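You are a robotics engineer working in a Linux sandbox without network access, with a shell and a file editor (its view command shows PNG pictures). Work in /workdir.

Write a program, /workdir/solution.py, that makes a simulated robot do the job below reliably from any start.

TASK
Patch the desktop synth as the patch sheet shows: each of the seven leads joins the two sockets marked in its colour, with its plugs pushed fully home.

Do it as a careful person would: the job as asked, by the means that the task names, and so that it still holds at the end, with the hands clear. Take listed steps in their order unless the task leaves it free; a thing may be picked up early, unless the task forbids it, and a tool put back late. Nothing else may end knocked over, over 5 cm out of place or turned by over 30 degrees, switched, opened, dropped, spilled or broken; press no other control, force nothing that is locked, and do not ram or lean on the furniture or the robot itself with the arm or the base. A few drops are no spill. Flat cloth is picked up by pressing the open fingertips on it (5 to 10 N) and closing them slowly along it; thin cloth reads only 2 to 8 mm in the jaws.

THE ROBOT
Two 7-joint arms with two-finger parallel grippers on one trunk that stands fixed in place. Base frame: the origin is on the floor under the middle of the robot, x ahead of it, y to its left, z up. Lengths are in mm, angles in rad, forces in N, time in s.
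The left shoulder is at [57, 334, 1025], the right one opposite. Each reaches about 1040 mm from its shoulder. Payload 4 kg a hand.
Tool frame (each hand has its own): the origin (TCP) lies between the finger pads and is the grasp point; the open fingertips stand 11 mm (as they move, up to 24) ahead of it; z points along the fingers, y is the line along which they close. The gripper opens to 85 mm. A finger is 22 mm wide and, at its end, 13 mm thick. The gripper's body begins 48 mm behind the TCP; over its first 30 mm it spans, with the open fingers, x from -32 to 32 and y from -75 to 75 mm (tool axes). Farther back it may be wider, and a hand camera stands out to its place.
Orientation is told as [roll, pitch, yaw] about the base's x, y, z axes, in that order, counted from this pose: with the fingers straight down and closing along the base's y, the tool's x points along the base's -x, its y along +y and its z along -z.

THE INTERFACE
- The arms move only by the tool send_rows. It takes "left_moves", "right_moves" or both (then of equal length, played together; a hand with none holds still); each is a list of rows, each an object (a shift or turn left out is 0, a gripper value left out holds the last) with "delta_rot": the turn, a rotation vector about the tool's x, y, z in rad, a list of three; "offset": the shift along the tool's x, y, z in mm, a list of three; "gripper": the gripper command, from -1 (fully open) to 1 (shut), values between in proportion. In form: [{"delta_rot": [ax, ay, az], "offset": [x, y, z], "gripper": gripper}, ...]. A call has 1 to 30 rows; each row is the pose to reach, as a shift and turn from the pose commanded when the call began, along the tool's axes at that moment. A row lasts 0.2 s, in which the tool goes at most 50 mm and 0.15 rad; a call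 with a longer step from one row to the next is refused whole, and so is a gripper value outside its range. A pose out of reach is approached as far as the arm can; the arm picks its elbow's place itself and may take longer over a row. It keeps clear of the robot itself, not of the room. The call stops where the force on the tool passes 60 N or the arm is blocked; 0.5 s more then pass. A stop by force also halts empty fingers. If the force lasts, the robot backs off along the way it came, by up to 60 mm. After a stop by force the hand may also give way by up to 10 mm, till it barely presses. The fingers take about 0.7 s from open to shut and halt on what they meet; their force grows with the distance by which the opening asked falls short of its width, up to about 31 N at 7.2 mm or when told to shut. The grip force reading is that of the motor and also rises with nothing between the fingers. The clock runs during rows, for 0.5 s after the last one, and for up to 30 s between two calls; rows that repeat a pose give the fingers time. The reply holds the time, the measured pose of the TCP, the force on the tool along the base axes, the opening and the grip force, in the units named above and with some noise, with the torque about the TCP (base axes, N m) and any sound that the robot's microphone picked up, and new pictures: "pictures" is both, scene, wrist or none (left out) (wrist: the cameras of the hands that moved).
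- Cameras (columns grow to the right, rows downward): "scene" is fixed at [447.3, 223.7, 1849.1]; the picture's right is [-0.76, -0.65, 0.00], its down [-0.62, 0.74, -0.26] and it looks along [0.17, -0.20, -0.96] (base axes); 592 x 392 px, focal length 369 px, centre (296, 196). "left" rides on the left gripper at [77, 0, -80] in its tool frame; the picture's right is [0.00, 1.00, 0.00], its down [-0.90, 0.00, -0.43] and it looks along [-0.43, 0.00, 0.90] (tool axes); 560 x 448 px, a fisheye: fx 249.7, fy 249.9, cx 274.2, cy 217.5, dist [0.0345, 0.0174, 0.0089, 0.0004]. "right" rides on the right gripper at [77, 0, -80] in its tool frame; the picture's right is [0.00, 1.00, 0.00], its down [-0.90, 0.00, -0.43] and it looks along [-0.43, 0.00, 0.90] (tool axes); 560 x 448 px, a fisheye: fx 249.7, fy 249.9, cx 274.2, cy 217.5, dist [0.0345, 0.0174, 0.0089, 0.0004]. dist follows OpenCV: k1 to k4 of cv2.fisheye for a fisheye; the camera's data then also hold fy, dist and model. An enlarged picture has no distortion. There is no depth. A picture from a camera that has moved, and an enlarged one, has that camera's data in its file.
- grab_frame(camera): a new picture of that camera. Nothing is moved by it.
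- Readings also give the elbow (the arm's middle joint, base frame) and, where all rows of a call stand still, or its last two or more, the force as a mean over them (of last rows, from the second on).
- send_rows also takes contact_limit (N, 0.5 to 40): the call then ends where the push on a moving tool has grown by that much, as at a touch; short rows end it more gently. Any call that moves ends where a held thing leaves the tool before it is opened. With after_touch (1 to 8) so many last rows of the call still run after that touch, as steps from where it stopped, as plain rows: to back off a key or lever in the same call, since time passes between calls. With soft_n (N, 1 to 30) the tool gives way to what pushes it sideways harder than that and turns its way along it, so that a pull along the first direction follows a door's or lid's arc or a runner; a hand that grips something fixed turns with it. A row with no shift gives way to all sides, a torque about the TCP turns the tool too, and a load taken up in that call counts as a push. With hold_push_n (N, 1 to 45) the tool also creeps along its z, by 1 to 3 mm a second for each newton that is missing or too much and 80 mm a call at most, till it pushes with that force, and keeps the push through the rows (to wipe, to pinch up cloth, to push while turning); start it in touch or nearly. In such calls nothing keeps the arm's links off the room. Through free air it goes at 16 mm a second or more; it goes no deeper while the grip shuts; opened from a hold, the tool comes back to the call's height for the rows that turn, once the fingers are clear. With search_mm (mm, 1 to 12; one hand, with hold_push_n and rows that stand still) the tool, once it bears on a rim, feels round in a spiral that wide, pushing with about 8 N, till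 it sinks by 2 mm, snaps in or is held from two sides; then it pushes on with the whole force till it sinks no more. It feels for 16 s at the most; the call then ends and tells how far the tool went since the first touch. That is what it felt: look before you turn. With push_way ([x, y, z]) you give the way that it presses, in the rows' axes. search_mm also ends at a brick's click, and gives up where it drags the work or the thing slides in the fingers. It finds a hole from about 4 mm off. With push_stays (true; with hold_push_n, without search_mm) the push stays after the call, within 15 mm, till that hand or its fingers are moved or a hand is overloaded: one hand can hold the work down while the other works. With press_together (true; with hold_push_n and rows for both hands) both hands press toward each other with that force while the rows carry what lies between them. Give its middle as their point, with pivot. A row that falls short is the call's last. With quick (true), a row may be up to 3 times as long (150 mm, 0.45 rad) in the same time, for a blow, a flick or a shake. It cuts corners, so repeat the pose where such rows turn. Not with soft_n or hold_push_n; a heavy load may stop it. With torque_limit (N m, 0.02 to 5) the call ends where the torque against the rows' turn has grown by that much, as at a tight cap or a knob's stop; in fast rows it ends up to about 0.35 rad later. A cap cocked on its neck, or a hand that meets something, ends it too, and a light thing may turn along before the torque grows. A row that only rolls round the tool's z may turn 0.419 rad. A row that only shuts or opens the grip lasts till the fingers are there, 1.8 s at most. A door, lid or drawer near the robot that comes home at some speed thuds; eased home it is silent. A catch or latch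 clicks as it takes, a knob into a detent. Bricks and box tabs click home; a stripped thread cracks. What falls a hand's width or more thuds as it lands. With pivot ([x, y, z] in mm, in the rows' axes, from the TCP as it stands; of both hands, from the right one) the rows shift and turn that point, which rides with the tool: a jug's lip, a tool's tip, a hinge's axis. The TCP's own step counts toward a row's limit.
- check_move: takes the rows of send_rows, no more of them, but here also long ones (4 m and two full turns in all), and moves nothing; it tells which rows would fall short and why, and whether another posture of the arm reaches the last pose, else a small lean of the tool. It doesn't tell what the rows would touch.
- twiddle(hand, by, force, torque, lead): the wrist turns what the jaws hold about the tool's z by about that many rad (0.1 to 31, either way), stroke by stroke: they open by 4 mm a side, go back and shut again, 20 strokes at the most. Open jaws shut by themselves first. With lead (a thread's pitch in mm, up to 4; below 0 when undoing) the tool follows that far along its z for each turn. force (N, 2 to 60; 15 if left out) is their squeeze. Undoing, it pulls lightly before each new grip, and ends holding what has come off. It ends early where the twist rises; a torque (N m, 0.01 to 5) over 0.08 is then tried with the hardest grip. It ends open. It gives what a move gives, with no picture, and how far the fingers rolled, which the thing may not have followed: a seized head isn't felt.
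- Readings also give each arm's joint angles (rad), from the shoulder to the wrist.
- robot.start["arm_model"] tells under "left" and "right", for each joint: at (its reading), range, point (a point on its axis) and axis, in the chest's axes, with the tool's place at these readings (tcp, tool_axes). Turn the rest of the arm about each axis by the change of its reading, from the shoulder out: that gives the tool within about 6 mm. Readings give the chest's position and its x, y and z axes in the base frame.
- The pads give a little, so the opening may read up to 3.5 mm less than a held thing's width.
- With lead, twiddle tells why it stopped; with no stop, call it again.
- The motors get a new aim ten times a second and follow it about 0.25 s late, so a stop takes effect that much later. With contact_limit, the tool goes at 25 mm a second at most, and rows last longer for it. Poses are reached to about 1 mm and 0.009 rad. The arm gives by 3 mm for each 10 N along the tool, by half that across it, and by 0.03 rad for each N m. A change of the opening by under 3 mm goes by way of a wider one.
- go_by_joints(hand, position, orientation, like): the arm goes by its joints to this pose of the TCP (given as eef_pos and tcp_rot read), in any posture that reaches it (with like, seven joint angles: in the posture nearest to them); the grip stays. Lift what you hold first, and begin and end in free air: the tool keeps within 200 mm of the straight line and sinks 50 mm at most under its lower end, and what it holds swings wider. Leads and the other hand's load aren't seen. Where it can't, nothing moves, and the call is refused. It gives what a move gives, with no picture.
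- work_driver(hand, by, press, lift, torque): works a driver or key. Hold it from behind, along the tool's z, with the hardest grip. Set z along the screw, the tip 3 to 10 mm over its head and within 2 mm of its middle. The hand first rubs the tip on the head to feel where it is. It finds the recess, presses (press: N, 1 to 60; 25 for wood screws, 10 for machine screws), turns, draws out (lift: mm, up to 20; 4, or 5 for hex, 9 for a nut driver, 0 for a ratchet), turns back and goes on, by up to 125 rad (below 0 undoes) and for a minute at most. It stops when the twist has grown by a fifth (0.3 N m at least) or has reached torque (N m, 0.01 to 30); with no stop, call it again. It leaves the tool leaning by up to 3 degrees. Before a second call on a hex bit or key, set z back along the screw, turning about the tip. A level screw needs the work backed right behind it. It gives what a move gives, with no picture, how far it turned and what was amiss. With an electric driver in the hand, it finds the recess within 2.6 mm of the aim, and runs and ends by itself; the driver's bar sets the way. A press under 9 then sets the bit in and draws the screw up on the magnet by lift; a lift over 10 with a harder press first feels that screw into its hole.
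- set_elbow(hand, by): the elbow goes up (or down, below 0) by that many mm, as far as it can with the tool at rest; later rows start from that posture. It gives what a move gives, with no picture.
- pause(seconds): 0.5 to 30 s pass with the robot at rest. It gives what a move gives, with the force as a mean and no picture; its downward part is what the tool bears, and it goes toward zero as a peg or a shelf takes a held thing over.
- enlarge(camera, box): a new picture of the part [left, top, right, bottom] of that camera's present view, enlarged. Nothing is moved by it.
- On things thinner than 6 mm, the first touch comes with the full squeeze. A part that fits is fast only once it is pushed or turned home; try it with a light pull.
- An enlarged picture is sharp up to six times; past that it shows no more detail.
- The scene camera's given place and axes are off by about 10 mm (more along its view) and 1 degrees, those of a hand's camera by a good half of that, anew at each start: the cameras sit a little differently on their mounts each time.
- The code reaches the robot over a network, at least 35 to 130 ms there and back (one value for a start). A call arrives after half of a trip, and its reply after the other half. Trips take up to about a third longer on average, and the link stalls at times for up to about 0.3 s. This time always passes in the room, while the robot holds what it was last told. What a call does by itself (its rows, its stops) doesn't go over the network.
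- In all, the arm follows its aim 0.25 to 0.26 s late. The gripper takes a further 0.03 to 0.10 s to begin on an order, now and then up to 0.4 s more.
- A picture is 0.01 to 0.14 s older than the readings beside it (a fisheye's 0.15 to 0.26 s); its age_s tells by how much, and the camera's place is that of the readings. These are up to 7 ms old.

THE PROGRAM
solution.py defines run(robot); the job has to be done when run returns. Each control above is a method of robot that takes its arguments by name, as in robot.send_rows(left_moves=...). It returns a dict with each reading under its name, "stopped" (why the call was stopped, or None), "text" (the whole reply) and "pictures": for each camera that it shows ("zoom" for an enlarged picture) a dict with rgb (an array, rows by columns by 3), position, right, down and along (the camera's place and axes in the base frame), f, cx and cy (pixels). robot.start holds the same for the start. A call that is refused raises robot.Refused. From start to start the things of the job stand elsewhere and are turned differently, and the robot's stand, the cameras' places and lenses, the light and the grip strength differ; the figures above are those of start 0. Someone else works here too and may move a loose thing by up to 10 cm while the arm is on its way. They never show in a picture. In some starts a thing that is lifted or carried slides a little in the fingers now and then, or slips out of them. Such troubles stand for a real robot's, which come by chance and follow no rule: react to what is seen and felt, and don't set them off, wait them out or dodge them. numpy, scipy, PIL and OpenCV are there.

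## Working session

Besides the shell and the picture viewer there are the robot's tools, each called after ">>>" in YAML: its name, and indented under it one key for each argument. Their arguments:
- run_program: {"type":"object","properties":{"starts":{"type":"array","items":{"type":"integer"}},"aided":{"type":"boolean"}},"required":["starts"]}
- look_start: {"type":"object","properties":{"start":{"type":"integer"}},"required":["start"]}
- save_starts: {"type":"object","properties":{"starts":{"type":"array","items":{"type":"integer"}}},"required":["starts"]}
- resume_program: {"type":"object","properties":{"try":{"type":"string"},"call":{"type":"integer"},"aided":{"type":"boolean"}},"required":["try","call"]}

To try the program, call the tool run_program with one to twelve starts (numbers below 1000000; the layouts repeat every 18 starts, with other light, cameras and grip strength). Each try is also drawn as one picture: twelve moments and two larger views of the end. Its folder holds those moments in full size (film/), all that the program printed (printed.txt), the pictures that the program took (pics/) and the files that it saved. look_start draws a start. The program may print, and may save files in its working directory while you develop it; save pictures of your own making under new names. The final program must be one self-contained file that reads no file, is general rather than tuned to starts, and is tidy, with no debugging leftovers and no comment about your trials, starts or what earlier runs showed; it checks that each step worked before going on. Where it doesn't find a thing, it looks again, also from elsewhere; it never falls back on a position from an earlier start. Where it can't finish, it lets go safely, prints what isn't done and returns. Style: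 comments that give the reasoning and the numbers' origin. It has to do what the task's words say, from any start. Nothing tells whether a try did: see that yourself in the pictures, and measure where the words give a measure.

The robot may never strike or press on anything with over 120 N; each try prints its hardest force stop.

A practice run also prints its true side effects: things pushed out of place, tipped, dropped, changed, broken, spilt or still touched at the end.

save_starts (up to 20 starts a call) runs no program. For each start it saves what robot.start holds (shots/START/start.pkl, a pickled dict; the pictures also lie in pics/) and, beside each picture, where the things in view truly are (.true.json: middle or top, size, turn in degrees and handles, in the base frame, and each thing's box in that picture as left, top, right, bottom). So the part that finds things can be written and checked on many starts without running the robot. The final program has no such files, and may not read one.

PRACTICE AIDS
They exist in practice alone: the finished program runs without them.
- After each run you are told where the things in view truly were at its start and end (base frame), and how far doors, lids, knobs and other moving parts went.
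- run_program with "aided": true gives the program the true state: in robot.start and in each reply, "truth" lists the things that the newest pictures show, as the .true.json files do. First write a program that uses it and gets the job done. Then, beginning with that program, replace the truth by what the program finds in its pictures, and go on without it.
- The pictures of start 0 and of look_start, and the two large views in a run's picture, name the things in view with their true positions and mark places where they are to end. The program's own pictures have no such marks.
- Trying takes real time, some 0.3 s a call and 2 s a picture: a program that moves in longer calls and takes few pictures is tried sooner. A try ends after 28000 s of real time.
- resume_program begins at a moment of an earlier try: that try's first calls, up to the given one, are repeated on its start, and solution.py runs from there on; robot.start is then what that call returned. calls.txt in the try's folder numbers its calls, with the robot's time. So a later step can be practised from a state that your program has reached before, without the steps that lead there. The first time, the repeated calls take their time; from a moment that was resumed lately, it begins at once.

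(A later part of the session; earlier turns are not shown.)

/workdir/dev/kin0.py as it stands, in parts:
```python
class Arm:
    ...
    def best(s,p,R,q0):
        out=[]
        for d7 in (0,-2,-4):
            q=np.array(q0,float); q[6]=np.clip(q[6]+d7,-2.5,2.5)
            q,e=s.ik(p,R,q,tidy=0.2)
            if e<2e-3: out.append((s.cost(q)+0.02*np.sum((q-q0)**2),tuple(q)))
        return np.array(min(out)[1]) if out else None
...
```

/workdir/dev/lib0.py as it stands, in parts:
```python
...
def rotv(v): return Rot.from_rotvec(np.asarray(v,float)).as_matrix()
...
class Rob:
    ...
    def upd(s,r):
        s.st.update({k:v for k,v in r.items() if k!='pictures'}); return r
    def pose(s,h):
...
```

View /workdir/v/a.png

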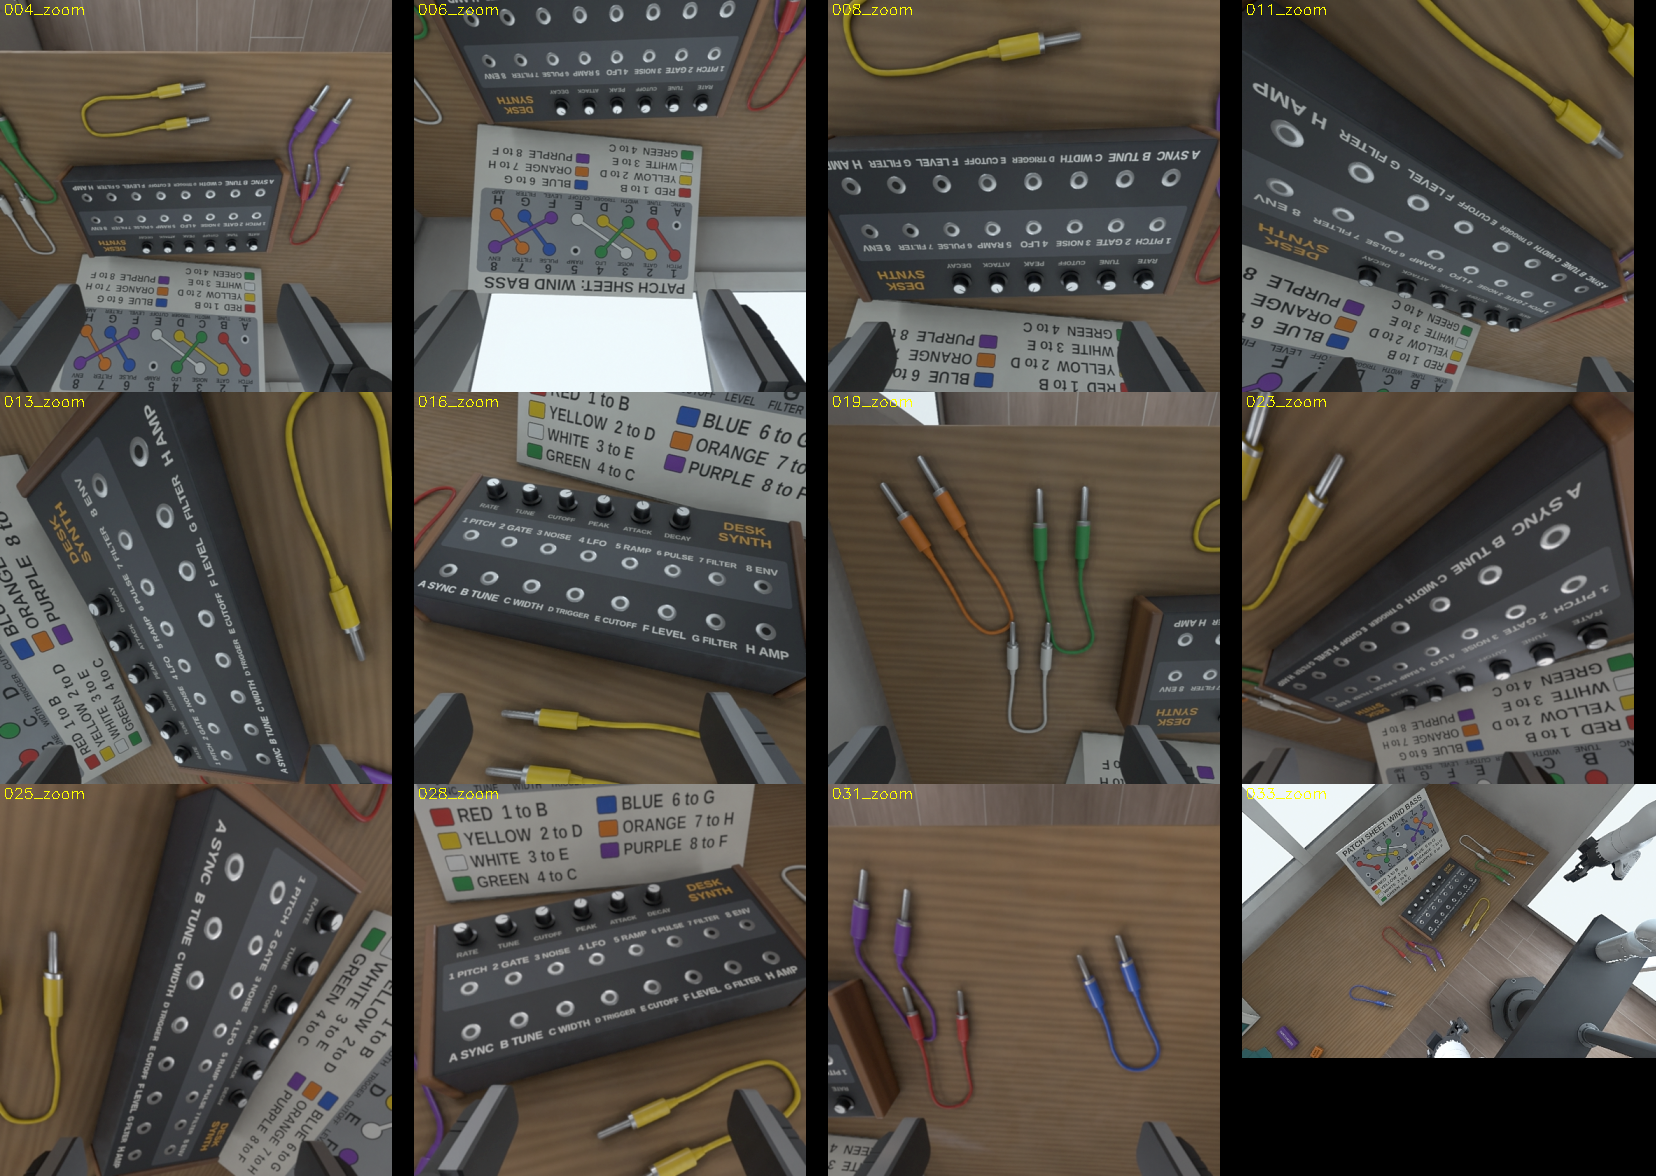

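View /workdir/v/b.png

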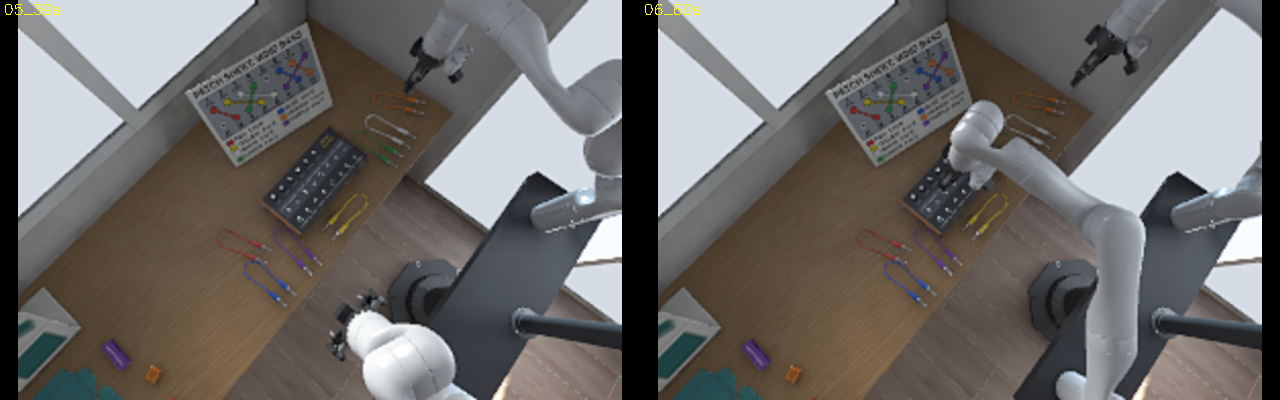

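```bash
cd /workdir/dev; cat > vis0.py <<'EOF'
def proj(c,P):
    d=np.asarray(P,float)-c['position']; z=d@c['along']
    return np.stack([c['cx']+c['f']*(d@c['right'])/z,c['cy']+c['f']*(d@c['down'])/z],-1)
def rays(c,uv):
    uv=np.asarray(uv,float)
    return c['along']+(uv[...,:1]-c['cx'])/c['f']*c['right']+(uv[...,1:]-c['cy'])/c['f']*c['down']
def onplane(c,uv,z):
    d=rays(c,uv); return c['position']+d*((z-c['position'][2])/d[...,2:])
def flat(c,x0,x1,y0,y1,z,res):
    X,Y=np.meshgrid(np.arange(x0,x1,res),np.arange(y0,y1,res),indexing='ij')
    uv=(proj(c,np.stack([X,Y,np.full_like(X,z)],-1))-0.5).astype(np.float32)
    return cv2.remap(c['rgb'],uv[...,0],uv[...,1],cv2.INTER_CUBIC)
EOF
cat > t2.py <<'EOF'
exec(open('lib0.py').read()); exec(open('vis0.py').read())
L=pickle.load(open('../runs/004_start0/log.pkl','rb'))
ims=[flat(l['cam'],630,810,-230,130,795,0.5)[::-1,::-1,::-1] for l in L if l['tag'][:3] in('cal','fin')][:6]
cv2.imwrite('../v/a.png',np.vstack([np.hstack(ims[i:i+2]) for i in (0,2,4)]))
l=L[2]; print(l['R'].T@(l['cam']['position']-l['p']), l['R'].T@np.c_[l['cam']['right'],l['cam']['down'],l['cam']['along']])
for l in L[:9]: print(l['tag'],(l['R'].T@(l['cam']['position']-l['p'])).round(2), Rot.from_matrix((l['R'].T@np.c_[l['cam']['right'],l['cam']['down'],l['cam']['along']])).as_rotvec().round(4))
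EOF
python3 t2.py
```

```text
[ 77.04308174   0.0891562  -80.42235763] [[-3.61759031e-04 -9.02469985e-01 -4.30828865e-01]
 [ 1.00001027e+00 -6.24190040e-04  3.89912735e-04]
 [-6.14678817e-04 -4.30826272e-01  9.02459881e-01]]
find [ 7.662e+01  1.000e-02 -8.000e+01] [-0.3506 -0.3477  1.544 ]
sheet [ 76.69   0.55 -80.33] [-0.3496 -0.3507  1.5438]
cal0 [ 77.04   0.09 -80.42] [-0.3497 -0.3489  1.5429]
cal1 [ 76.36   0.34 -79.86] [-0.3502 -0.3478  1.5443]
cal2 [ 7.615e+01  1.000e-02 -8.057e+01] [-0.3486 -0.3499  1.5436]
cal3 [ 77.37  -0.47 -79.92] [-0.3485 -0.3487  1.5432]
leads [ 76.8    0.71 -80.19] [-0.3494 -0.348   1.5426]
cal1 [ 77.28   0.27 -79.6 ] [-0.3507 -0.3482  1.5442]
cal2 [ 76.87  -0.24 -79.58] [-0.3488 -0.3469  1.5439]
```

View /workdir/v/a.png

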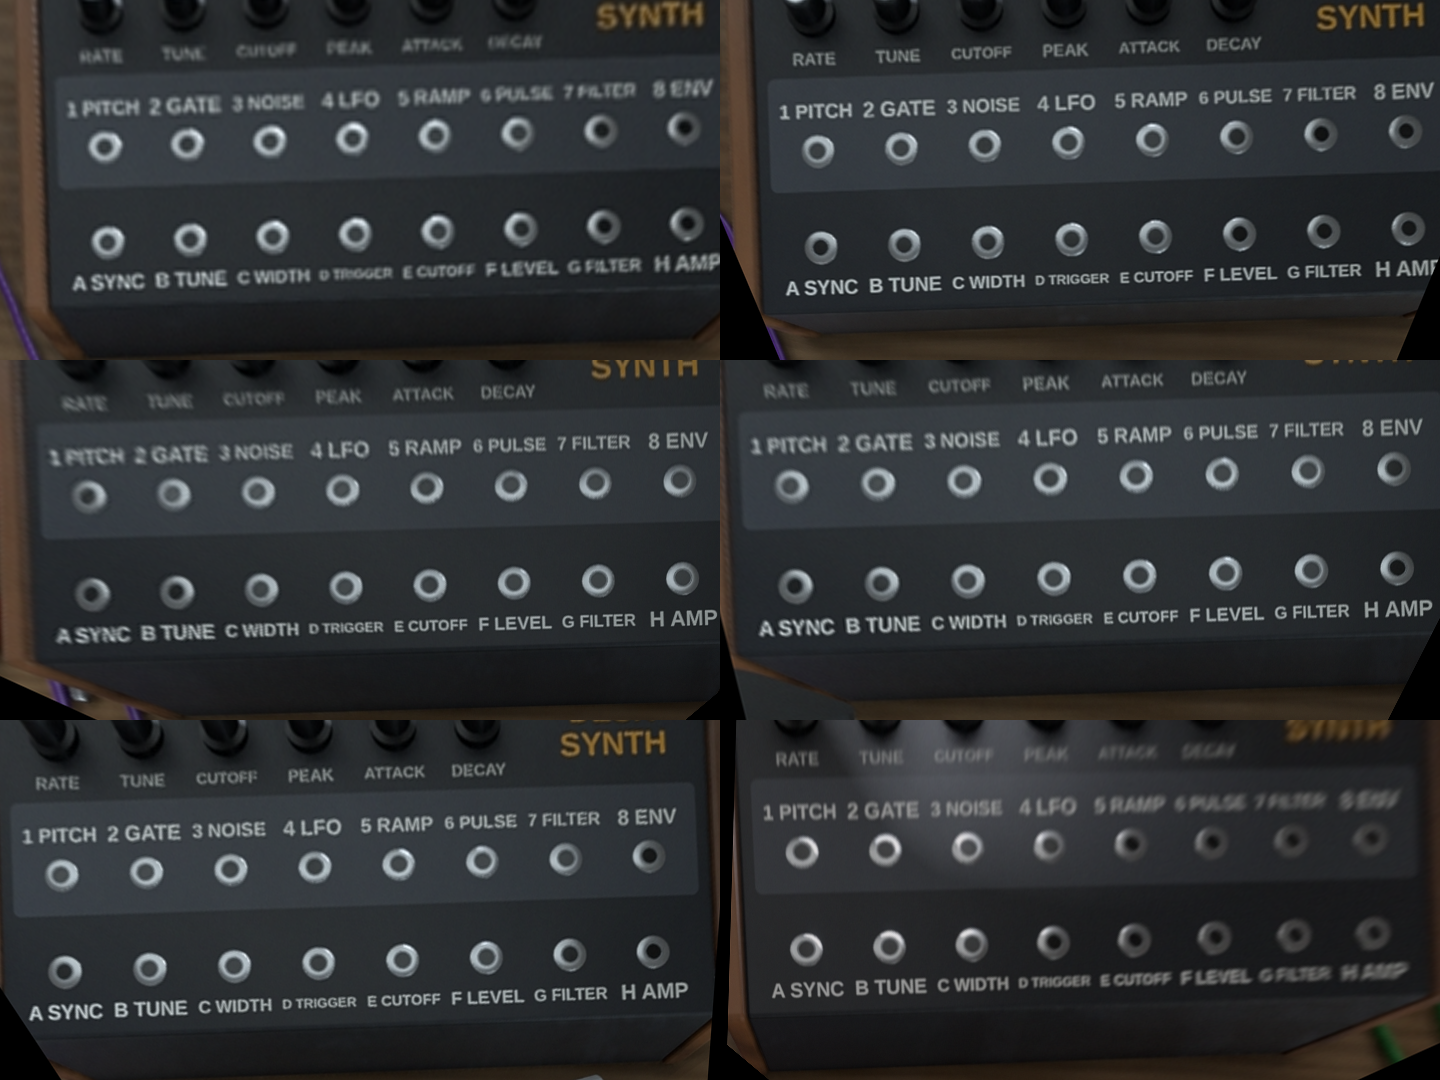

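```bash
cd /workdir/dev; cat >> vis0.py <<'EOF'
from scipy.optimize import least_squares
from scipy import ndimage as ndi
def grid(s,pitch=42.,gap=48.):
    # s = x,y,z,yaw ; rows: 0 back, 1 front; column 0 is leftmost
    a=np.array([[(0.5-r)*gap,(3.5-k)*pitch] for r in (0,1) for k in range(8)])
    c,n=np.cos(s[3]),np.sin(s[3])
    return np.c_[s[0]+c*a[:,0]-n*a[:,1],s[1]+n*a[:,0]+c*a[:,1],np.full(16,s[2])]
def loggray(rgb): return np.log(rgb.astype(np.float32).mean(-1)+12)
def find_grid(c,z=795,box=(580,860,-380,380)):
    g=loggray(flat(c,*box,z,1.0))
    r=np.hypot(*np.mgrid[-11:12,-11:12]); t=np.clip(np.minimum(r-3.2,8.6-r),0,1).astype(np.float32)
    m=cv2.matchTemplate(cv2.copyMakeBorder(g,11,11,11,11,cv2.BORDER_REPLICATE),t,cv2.TM_CCOEFF_NORMED)
    m=cv2.GaussianBlur(cv2.dilate(np.clip(m,0,1)**2,np.ones((3,3))),(0,0),1.0)
    pad=200; M=np.pad(m,pad); best=(0,)
    for yaw in np.radians(np.arange(-25,25.1,1)):
        for sc in (0.97,0.985,1,1.015,1.03):
            o=np.round(grid([0,0,0,yaw])[:,:2]*sc).astype(int)+pad
            S=sum(M[a:a+m.shape[0]:2,b:b+m.shape[1]:2] for a,b in o)
            k=np.unravel_index(S.argmax(),S.shape)
            if S[k]>best[0]: best=(S[k],yaw,sc,k)
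    _,yaw,sc,k=best
    return best[0]/16,grid([box[0]+2*k[0],box[2]+2*k[1],z,yaw],42*sc,48*sc)
def ring(c,P,g=None):
    if g is None: g=loggray(c['rgb'])
    an=np.arange(40)*2*np.pi/40; e=np.c_[np.cos(an),np.sin(an),0*an]; P=np.array(P,float)
    for lo,hi in ((5,12),(6,10.5),(6.5,10)):
        rr=np.arange(lo,hi,0.125); uv=(proj(c,P+e[:,None]*rr[None,:,None])-0.5).astype(np.float32)
        if uv.min()<1 or uv[...,0].max()>g.shape[1]-2 or uv[...,1].max()>g.shape[0]-2: return None
        d=-ndi.gaussian_filter1d(ndi.map_coordinates(g,[uv[...,1],uv[...,0]],order=1),4,axis=1,order=1,mode='nearest')
        k=d.argmax(1); r=rr[k]; w=np.clip(d.max(1)/0.02,0,1)*(k>0)*(k<len(rr)-1)
        if (w>0.5).sum()<24: return None
        A=np.c_[e[:,:2],np.ones(40)]; ww=w
        for it in range(4):
            x=np.linalg.lstsq(A*ww[:,None],r*ww,rcond=None)[0]; res=r-A@x; ww=w/np.sqrt(1+(res/0.3)**2)
        P[:2]+=x[:2]
    return P,x[2],np.median(abs(res))
def fix(c,x):
    C=np.c_[c['right'],c['down'],c['along']]; D=C@rotv(x[3:]/100)
    return dict(c,position=c['position']+C@x[:3],right=D[:,0],down=D[:,1],along=D[:,2])
EOF
cat > t3.py <<'EOF'
exec(open('lib0.py').read()); exec(open('vis0.py').read())
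for st in (0,13,15,16):
    L=pickle.load(open(f'../runs/004_start{st}/log.pkl','rb')); obs=[]
    for l in L:
        if l['tag'][:3] in('cal','fin'):
            c=l['cam']; sc,G=find_grid(c); g=loggray(c['rgb'])
            o=[(i,ring(c,P,g)) for i,P in enumerate(G)]; o=[(i,r) for i,r in o if r is not None and r[2]<0.35]
            obs.append((l['hand'],c,np.array([i for i,r in o]),proj(c,np.array([r[0] for i,r in o])),l['tag'],sc,np.median([r[1] for i,r in o])))
            G0=G
    def res(x,sep=False):
        G=grid(x[:4],x[4],x[5]); out=[]
        for h,c,i,uv,*_ in obs:
            k=6 if h=='left' else 12; cc=fix(c,x[k:k+6])
            out.append((onplane(cc,uv,x[2])-G[i])[:,:2])
        return out if sep else np.r_[np.concatenate(out).ravel(),x[6:]*np.array([.03,.03,.03,.15,.15,.15]*2)]
    s=least_squares(res,np.r_[G0.mean(0),0,42,48,np.zeros(12)],loss='soft_l1',f_scale=0.3)
    print(st,s.x[:6].round(2),s.x[6:12].round(2),s.x[12:].round(2))
    for o,r in zip(obs,res(s.x,True)): print('   ',o[0],o[4],round(o[5],2),len(o[2]),round(o[6],2),r.mean(0).round(2),r.std(0).round(2))
EOF
time python3 t3.py
```

```text
0 [ 7.1424e+02 -5.7530e+01  7.9543e+02  4.0000e-02  3.9820e+01  4.5960e+01] [-0.8  -4.42  2.44 -0.28 -1.9  -1.44] [ 6.5  -0.91 13.01  0.58  0.67 -0.15]
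    right find 0.77 16 8.23 [0.04 0.04] [0.18 0.13]
    right cal0 0.69 16 8.29 [ 0.18 -0.13] [0.08 0.08]
    right cal1 0.7 16 8.15 [-0.02  0.31] [0.08 0.1 ]
    right cal2 0.76 16 8.37 [ 0.12 -0.07] [0.05 0.1 ]
    right cal3 0.73 16 8.16 [0.59 0.02] [0.07 0.15]
    left cal1 0.63 16 8.24 [-0.19  0.29] [0.19 0.25]
    left cal2 0.69 16 8.31 [-0.23 -0.17] [0.14 0.14]
    left cal3 0.62 16 8.0 [-0.44 -0.13] [0.12 0.11]
13 [ 7.2216e+02 -1.4244e+02  7.9982e+02  6.0000e-02  5.0350e+01  5.8480e+01] [  0.68  12.07 -63.33  -0.62   0.88   0.82] [ 43.68  13.71 -78.12   0.83  -9.8   -0.98]
    right find 0.43 14 7.78 [-0.55  2.44] [2.01 2.36]
    right cal0 0.33 12 7.65 [-0.6  -0.76] [1.   2.66]
    right cal1 0.38 12 7.53 [-1.22 -2.96] [1.63 2.78]
    right cal2 0.48 16 7.66 [0.44 0.99] [3.25 1.88]
    right cal3 0.33 10 7.52 [-1.91  2.39] [1.01 6.9 ]
    left cal2 0.64 15 7.89 [ 0.16 -0.63] [0.16 0.45]
    left cal3 0.65 14 8.18 [0.41 0.04] [0.22 0.06]
15 [7.1171e+02 9.0200e+01 7.9190e+02 1.4000e-01 3.6000e+00 3.7100e+00] [ 12.83 -41.19 250.44  -1.67 -61.31 -21.93] [ -6.65 -40.51 251.79 -19.47  52.19 -17.54]
    right find 0.36 12 7.63 [ -2.66 -13.39] [13.11 28.72]
    right cal1 0.24 8 7.37 [1.58 1.5 ] [1.3  2.85]
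    right cal2 0.31 10 7.5 [-6.01 -9.15] [1.17 3.03]
    right cal3 0.43 13 7.68 [-0.24  0.19] [0.75 1.42]
    left cal0 0.39 10 7.91 [7.41 0.46] [0.48 1.16]
    left cal1 0.32 8 8.03 [ 1.4  -0.65] [1.61 0.8 ]
    left cal2 0.41 14 7.94 [-2.68 15.32] [1.78 2.3 ]
    left cal3 0.45 13 7.93 [ 0.18 -0.98] [0.31 1.24]
16 [7.1431e+02 1.3330e+01 7.9253e+02 1.0000e-01 1.3340e+01 1.5920e+01] [ 11.14 -22.62 180.86   3.37 -14.75  -5.3 ] [ -3.76 -36.33 179.72  -6.81  -1.28  -4.78]
    right find 0.79 16 7.8 [-2.91 -3.77] [ 6.72 19.98]
    right cal0 0.63 14 7.88 [  4.88 -11.38] [0.59 0.36]
    right cal1 0.68 16 7.85 [0.17 4.79] [0.92 2.73]
    right cal2 0.64 14 7.75 [ -0.41 -16.89] [0.31 1.  ]
    right cal3 0.57 14 7.75 [0.89 0.36] [1.02 0.36]
    left cal0 0.63 14 7.93 [6.03 1.89] [0.52 1.77]
    left cal1 0.48 14 7.71 [-1.97  0.43] [2.85 1.07]
    left cal2 0.47 14 7.72 [-8.95 -0.47] [2.32 1.86]
    left cal3 0.65 14 8.07 [-0.39 -0.68] [0.64 1.41]
real	0m15.195s
user	0m13.727s
sys	0m1.612s
```

```bash
cd /workdir/dev; sed -i 's/pitch=42.,gap=48./pitch=40.,gap=46./; s/(0.97,0.985,1,1.015,1.03)/np.arange(0.9,1.101,0.02)/; s/42\*sc,48\*sc/40*sc,46*sc/; s/np.arange(-25,25.1,1)/np.arange(-20,20.1,1)/' vis0.py
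cat > t3.py <<'EOF'
exec(open('lib0.py').read()); exec(open('vis0.py').read())
np.set_printoptions(suppress=True,linewidth=200)
for st in (0,13,15,16):
    L=pickle.load(open(f'../runs/004_start{st}/log.pkl','rb')); obs=[]
    for l in L:
        if l['tag'][:3] in('cal','fin'):
            c=l['cam']; sc,G=find_grid(c); g=loggray(c['rgb'])
            o=[(i,ring(c,P,g)) for i,P in enumerate(G)]; o=[(i,r) for i,r in o if r is not None and r[2]<0.35]
            obs.append((l['hand'],c,np.array([i for i,r in o]),proj(c,np.array([r[0] for i,r in o])),l['tag'],sc,np.median([r[1] for i,r in o])))
            G0=G
    def res(x,sep=False):
        out=[]
        for h,c,i,uv,*_ in obs:
            k=6 if h=='left' else 12; cc=fix(c,x[k:k+6])
            s=x[:4]+(np.r_[x[18:21],0] if h=='left' else 0)
            out.append((onplane(cc,uv,s[2])-grid(s)[i])[:,:2])
        return out if sep else np.r_[np.concatenate(out).ravel(),x[6:18]*np.array([.03,.03,.03,.15,.15,.15]*2),x[18:]*W]
    for W in (100,0.01):
        s=least_squares(res,np.r_[G0.mean(0),0,40,46,np.zeros(15)],loss='soft_l1',f_scale=0.3)
        print(st,s.x[:4].round(2),s.x[6:12].round(2),s.x[12:].round(2))
        print('    ',' | '.join('%s %.2f %d %.2f %.2f'%(o[0][0]+o[4][-1],o[5],len(o[2]),*r.mean(0)) for o,r in zip(obs,res(s.x,True))), np.concatenate(res(s.x,True)).std().round(2))
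EOF
time python3 t3.py
```

```text
0 [714.24 -57.55 795.46   0.04] [-0.68 -4.15  1.33 -0.23 -1.94 -1.5 ] [ 6.5  -0.63 11.87  0.62  0.68 -0.15 -0.   -0.   -0.  ]
     rd 0.75 16 0.06 0.02 | r0 0.67 16 0.13 -0.12 | r1 0.69 16 -0.01 0.27 | r2 0.77 16 0.15 -0.04 | r3 0.70 16 0.59 -0.00 | l1 0.63 16 -0.20 0.32 | l2 0.69 16 -0.20 -0.20 | l3 0.71 16 -0.42 -0.13 0.28
0 [714.24 -57.62 795.91   0.04] [-1.43 -5.01  2.77 -0.41 -1.67 -1.38] [ 6.24 -0.48 11.36  0.58  0.74 -0.17  0.58 -0.36 -1.56]
     rd 0.75 16 0.05 0.06 | r0 0.67 16 0.08 -0.16 | r1 0.69 16 -0.18 0.06 | r2 0.77 16 0.03 0.03 | r3 0.70 16 0.02 0.01 | l1 0.63 16 0.07 0.06 | l2 0.69 16 -0.05 0.00 | l3 0.71 16 0.02 -0.02 0.16
13 [ 721.47 -149.69  795.15    0.07] [ 3.54 -0.81  7.04 -1.52  0.07 -0.36] [ 3.45 -1.88 -6.76 -0.31  0.73 -0.12 -0.    0.   -0.  ]
     rd 0.66 16 -0.01 0.03 | r0 0.71 16 0.14 -0.19 | r1 0.70 16 0.22 0.02 | r2 0.69 16 -0.13 0.01 | r3 0.69 16 0.47 -0.01 | l2 0.64 15 -0.26 0.45 | l3 0.66 14 -0.62 -0.17 0.31
13 [ 721.49 -149.79  795.46    0.08] [ 1.43  2.09  1.05 -0.96  0.54 -0.42] [ 3.31 -1.66 -7.16 -0.29  0.76 -0.16 -4.73  1.79  4.63]
     rd 0.66 16 -0.03 0.06 | r0 0.71 16 0.09 -0.15 | r1 0.70 16 0.09 -0.08 | r2 0.69 16 -0.23 0.12 | r3 0.69 16 0.05 0.05 | l2 0.64 15 0.01 -0.01 | l3 0.66 14 -0.01 0.00 0.14
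15 [696.72  58.55 794.74   0.01] [-0.12  4.37 -2.14  0.95  0.08 -1.65] [ 1.01  6.51 -5.85  0.9   0.4  -0.31 -0.   -0.   -0.  ]
     rd 0.73 16 0.27 0.06 | r1 0.62 14 -0.00 0.15 | r2 0.61 15 -0.16 -0.31 | r3 0.66 14 0.10 0.60 | l0 0.69 15 -0.15 -0.43 | l1 0.68 15 -0.29 0.22 | l2 0.68 15 0.78 -0.78 | l3 0.68 15 -0.05 0.11 0.52
15 [698.25  59.37 793.29   0.01] [-1.01  4.89 -1.44  1.17  0.39 -1.97] [-1.19  4.24 -3.54  0.23  1.13 -0.51 -1.01 -1.47  0.84]
     rd 0.73 16 0.30 0.00 | r1 0.62 14 0.08 0.15 | r2 0.61 15 -0.16 -0.64 | r3 0.66 14 -0.14 0.21 | l0 0.69 15 -0.20 -0.06 | l1 0.68 15 -0.21 0.09 | l2 0.68 15 0.68 -0.45 | l3 0.68 15 0.04 0.61 0.46
16 [692.77  28.26 818.68   0.13] [ 22.93  21.73 -23.37   6.49  -7.43 -10.77] [ 66.24  25.6  -26.38   6.83 -18.88  -8.24   0.    -0.     0.  ]
     rd 0.78 16 1.14 7.04 | r0 0.62 14 18.89 -9.78 | r1 0.68 16 -2.55 11.05 | r2 0.64 14 -3.86 -20.94 | r3 0.66 15 -2.73 13.72 | l0 0.63 14 3.75 12.66 | l1 0.58 14 -4.19 -0.76 | l2 0.57 14 -2.91 -7.41 | l3 0.64 14 7.22 -2.38 10.91
16 [716.19  51.26 794.75   0.06] [ 3.94  2.9  -0.58 -0.65  0.39 -0.14] [  6.19  -1.5    3.08   0.38  -2.16  -0.18  -3.6  -36.01   4.  ]
     rd 0.78 16 0.10 0.52 | r0 0.62 14 0.97 -39.11 | r1 0.68 16 -1.48 2.15 | r2 0.64 14 0.16 -40.44 | r3 0.66 15 -0.13 0.49 | l0 0.63 14 0.27 36.51 | l1 0.58 14 -0.15 0.09 | l2 0.57 14 -0.44 -2.78 | l3 0.64 14 0.24 -0.12 15.37
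real	0m17.770s
user	0m17.746s
sys	0m0.273s
```

```bash
cd /workdir/dev; cat > t4.py <<'EOF'
exec(open('lib0.py').read()); exec(open('vis0.py').read())
ims=[]
for st in range(18):
    c=pickle.load(open(f'../shots/{st}/start.pkl','rb'))['pictures']['scene']
    im=flat(c,480,1200,-720,680,742,2.6)[::-1,::-1,::-1].copy()
    im=np.clip(255*(im/255.)**0.75,0,255).astype(np.uint8)
    for y in (-600,-500,0,500): cv2.line(im,(int((680-y)/2.6),0),(int((680-y)/2.6),277),(255,255,0),1)
    for x in (700,900): cv2.line(im,(0,int((1200-x)/2.6)),(20,int((1200-x)/2.6)),(255,255,0),1)
    cv2.putText(im,str(st),(3,14),0,0.5,(0,255,255),1); ims.append(im)
cv2.imwrite('../v/a.png',np.vstack([np.hstack(ims[i:i+3]) for i in range(0,18,3)]))
EOF
python3 t4.py
```

```text
(no output)
```

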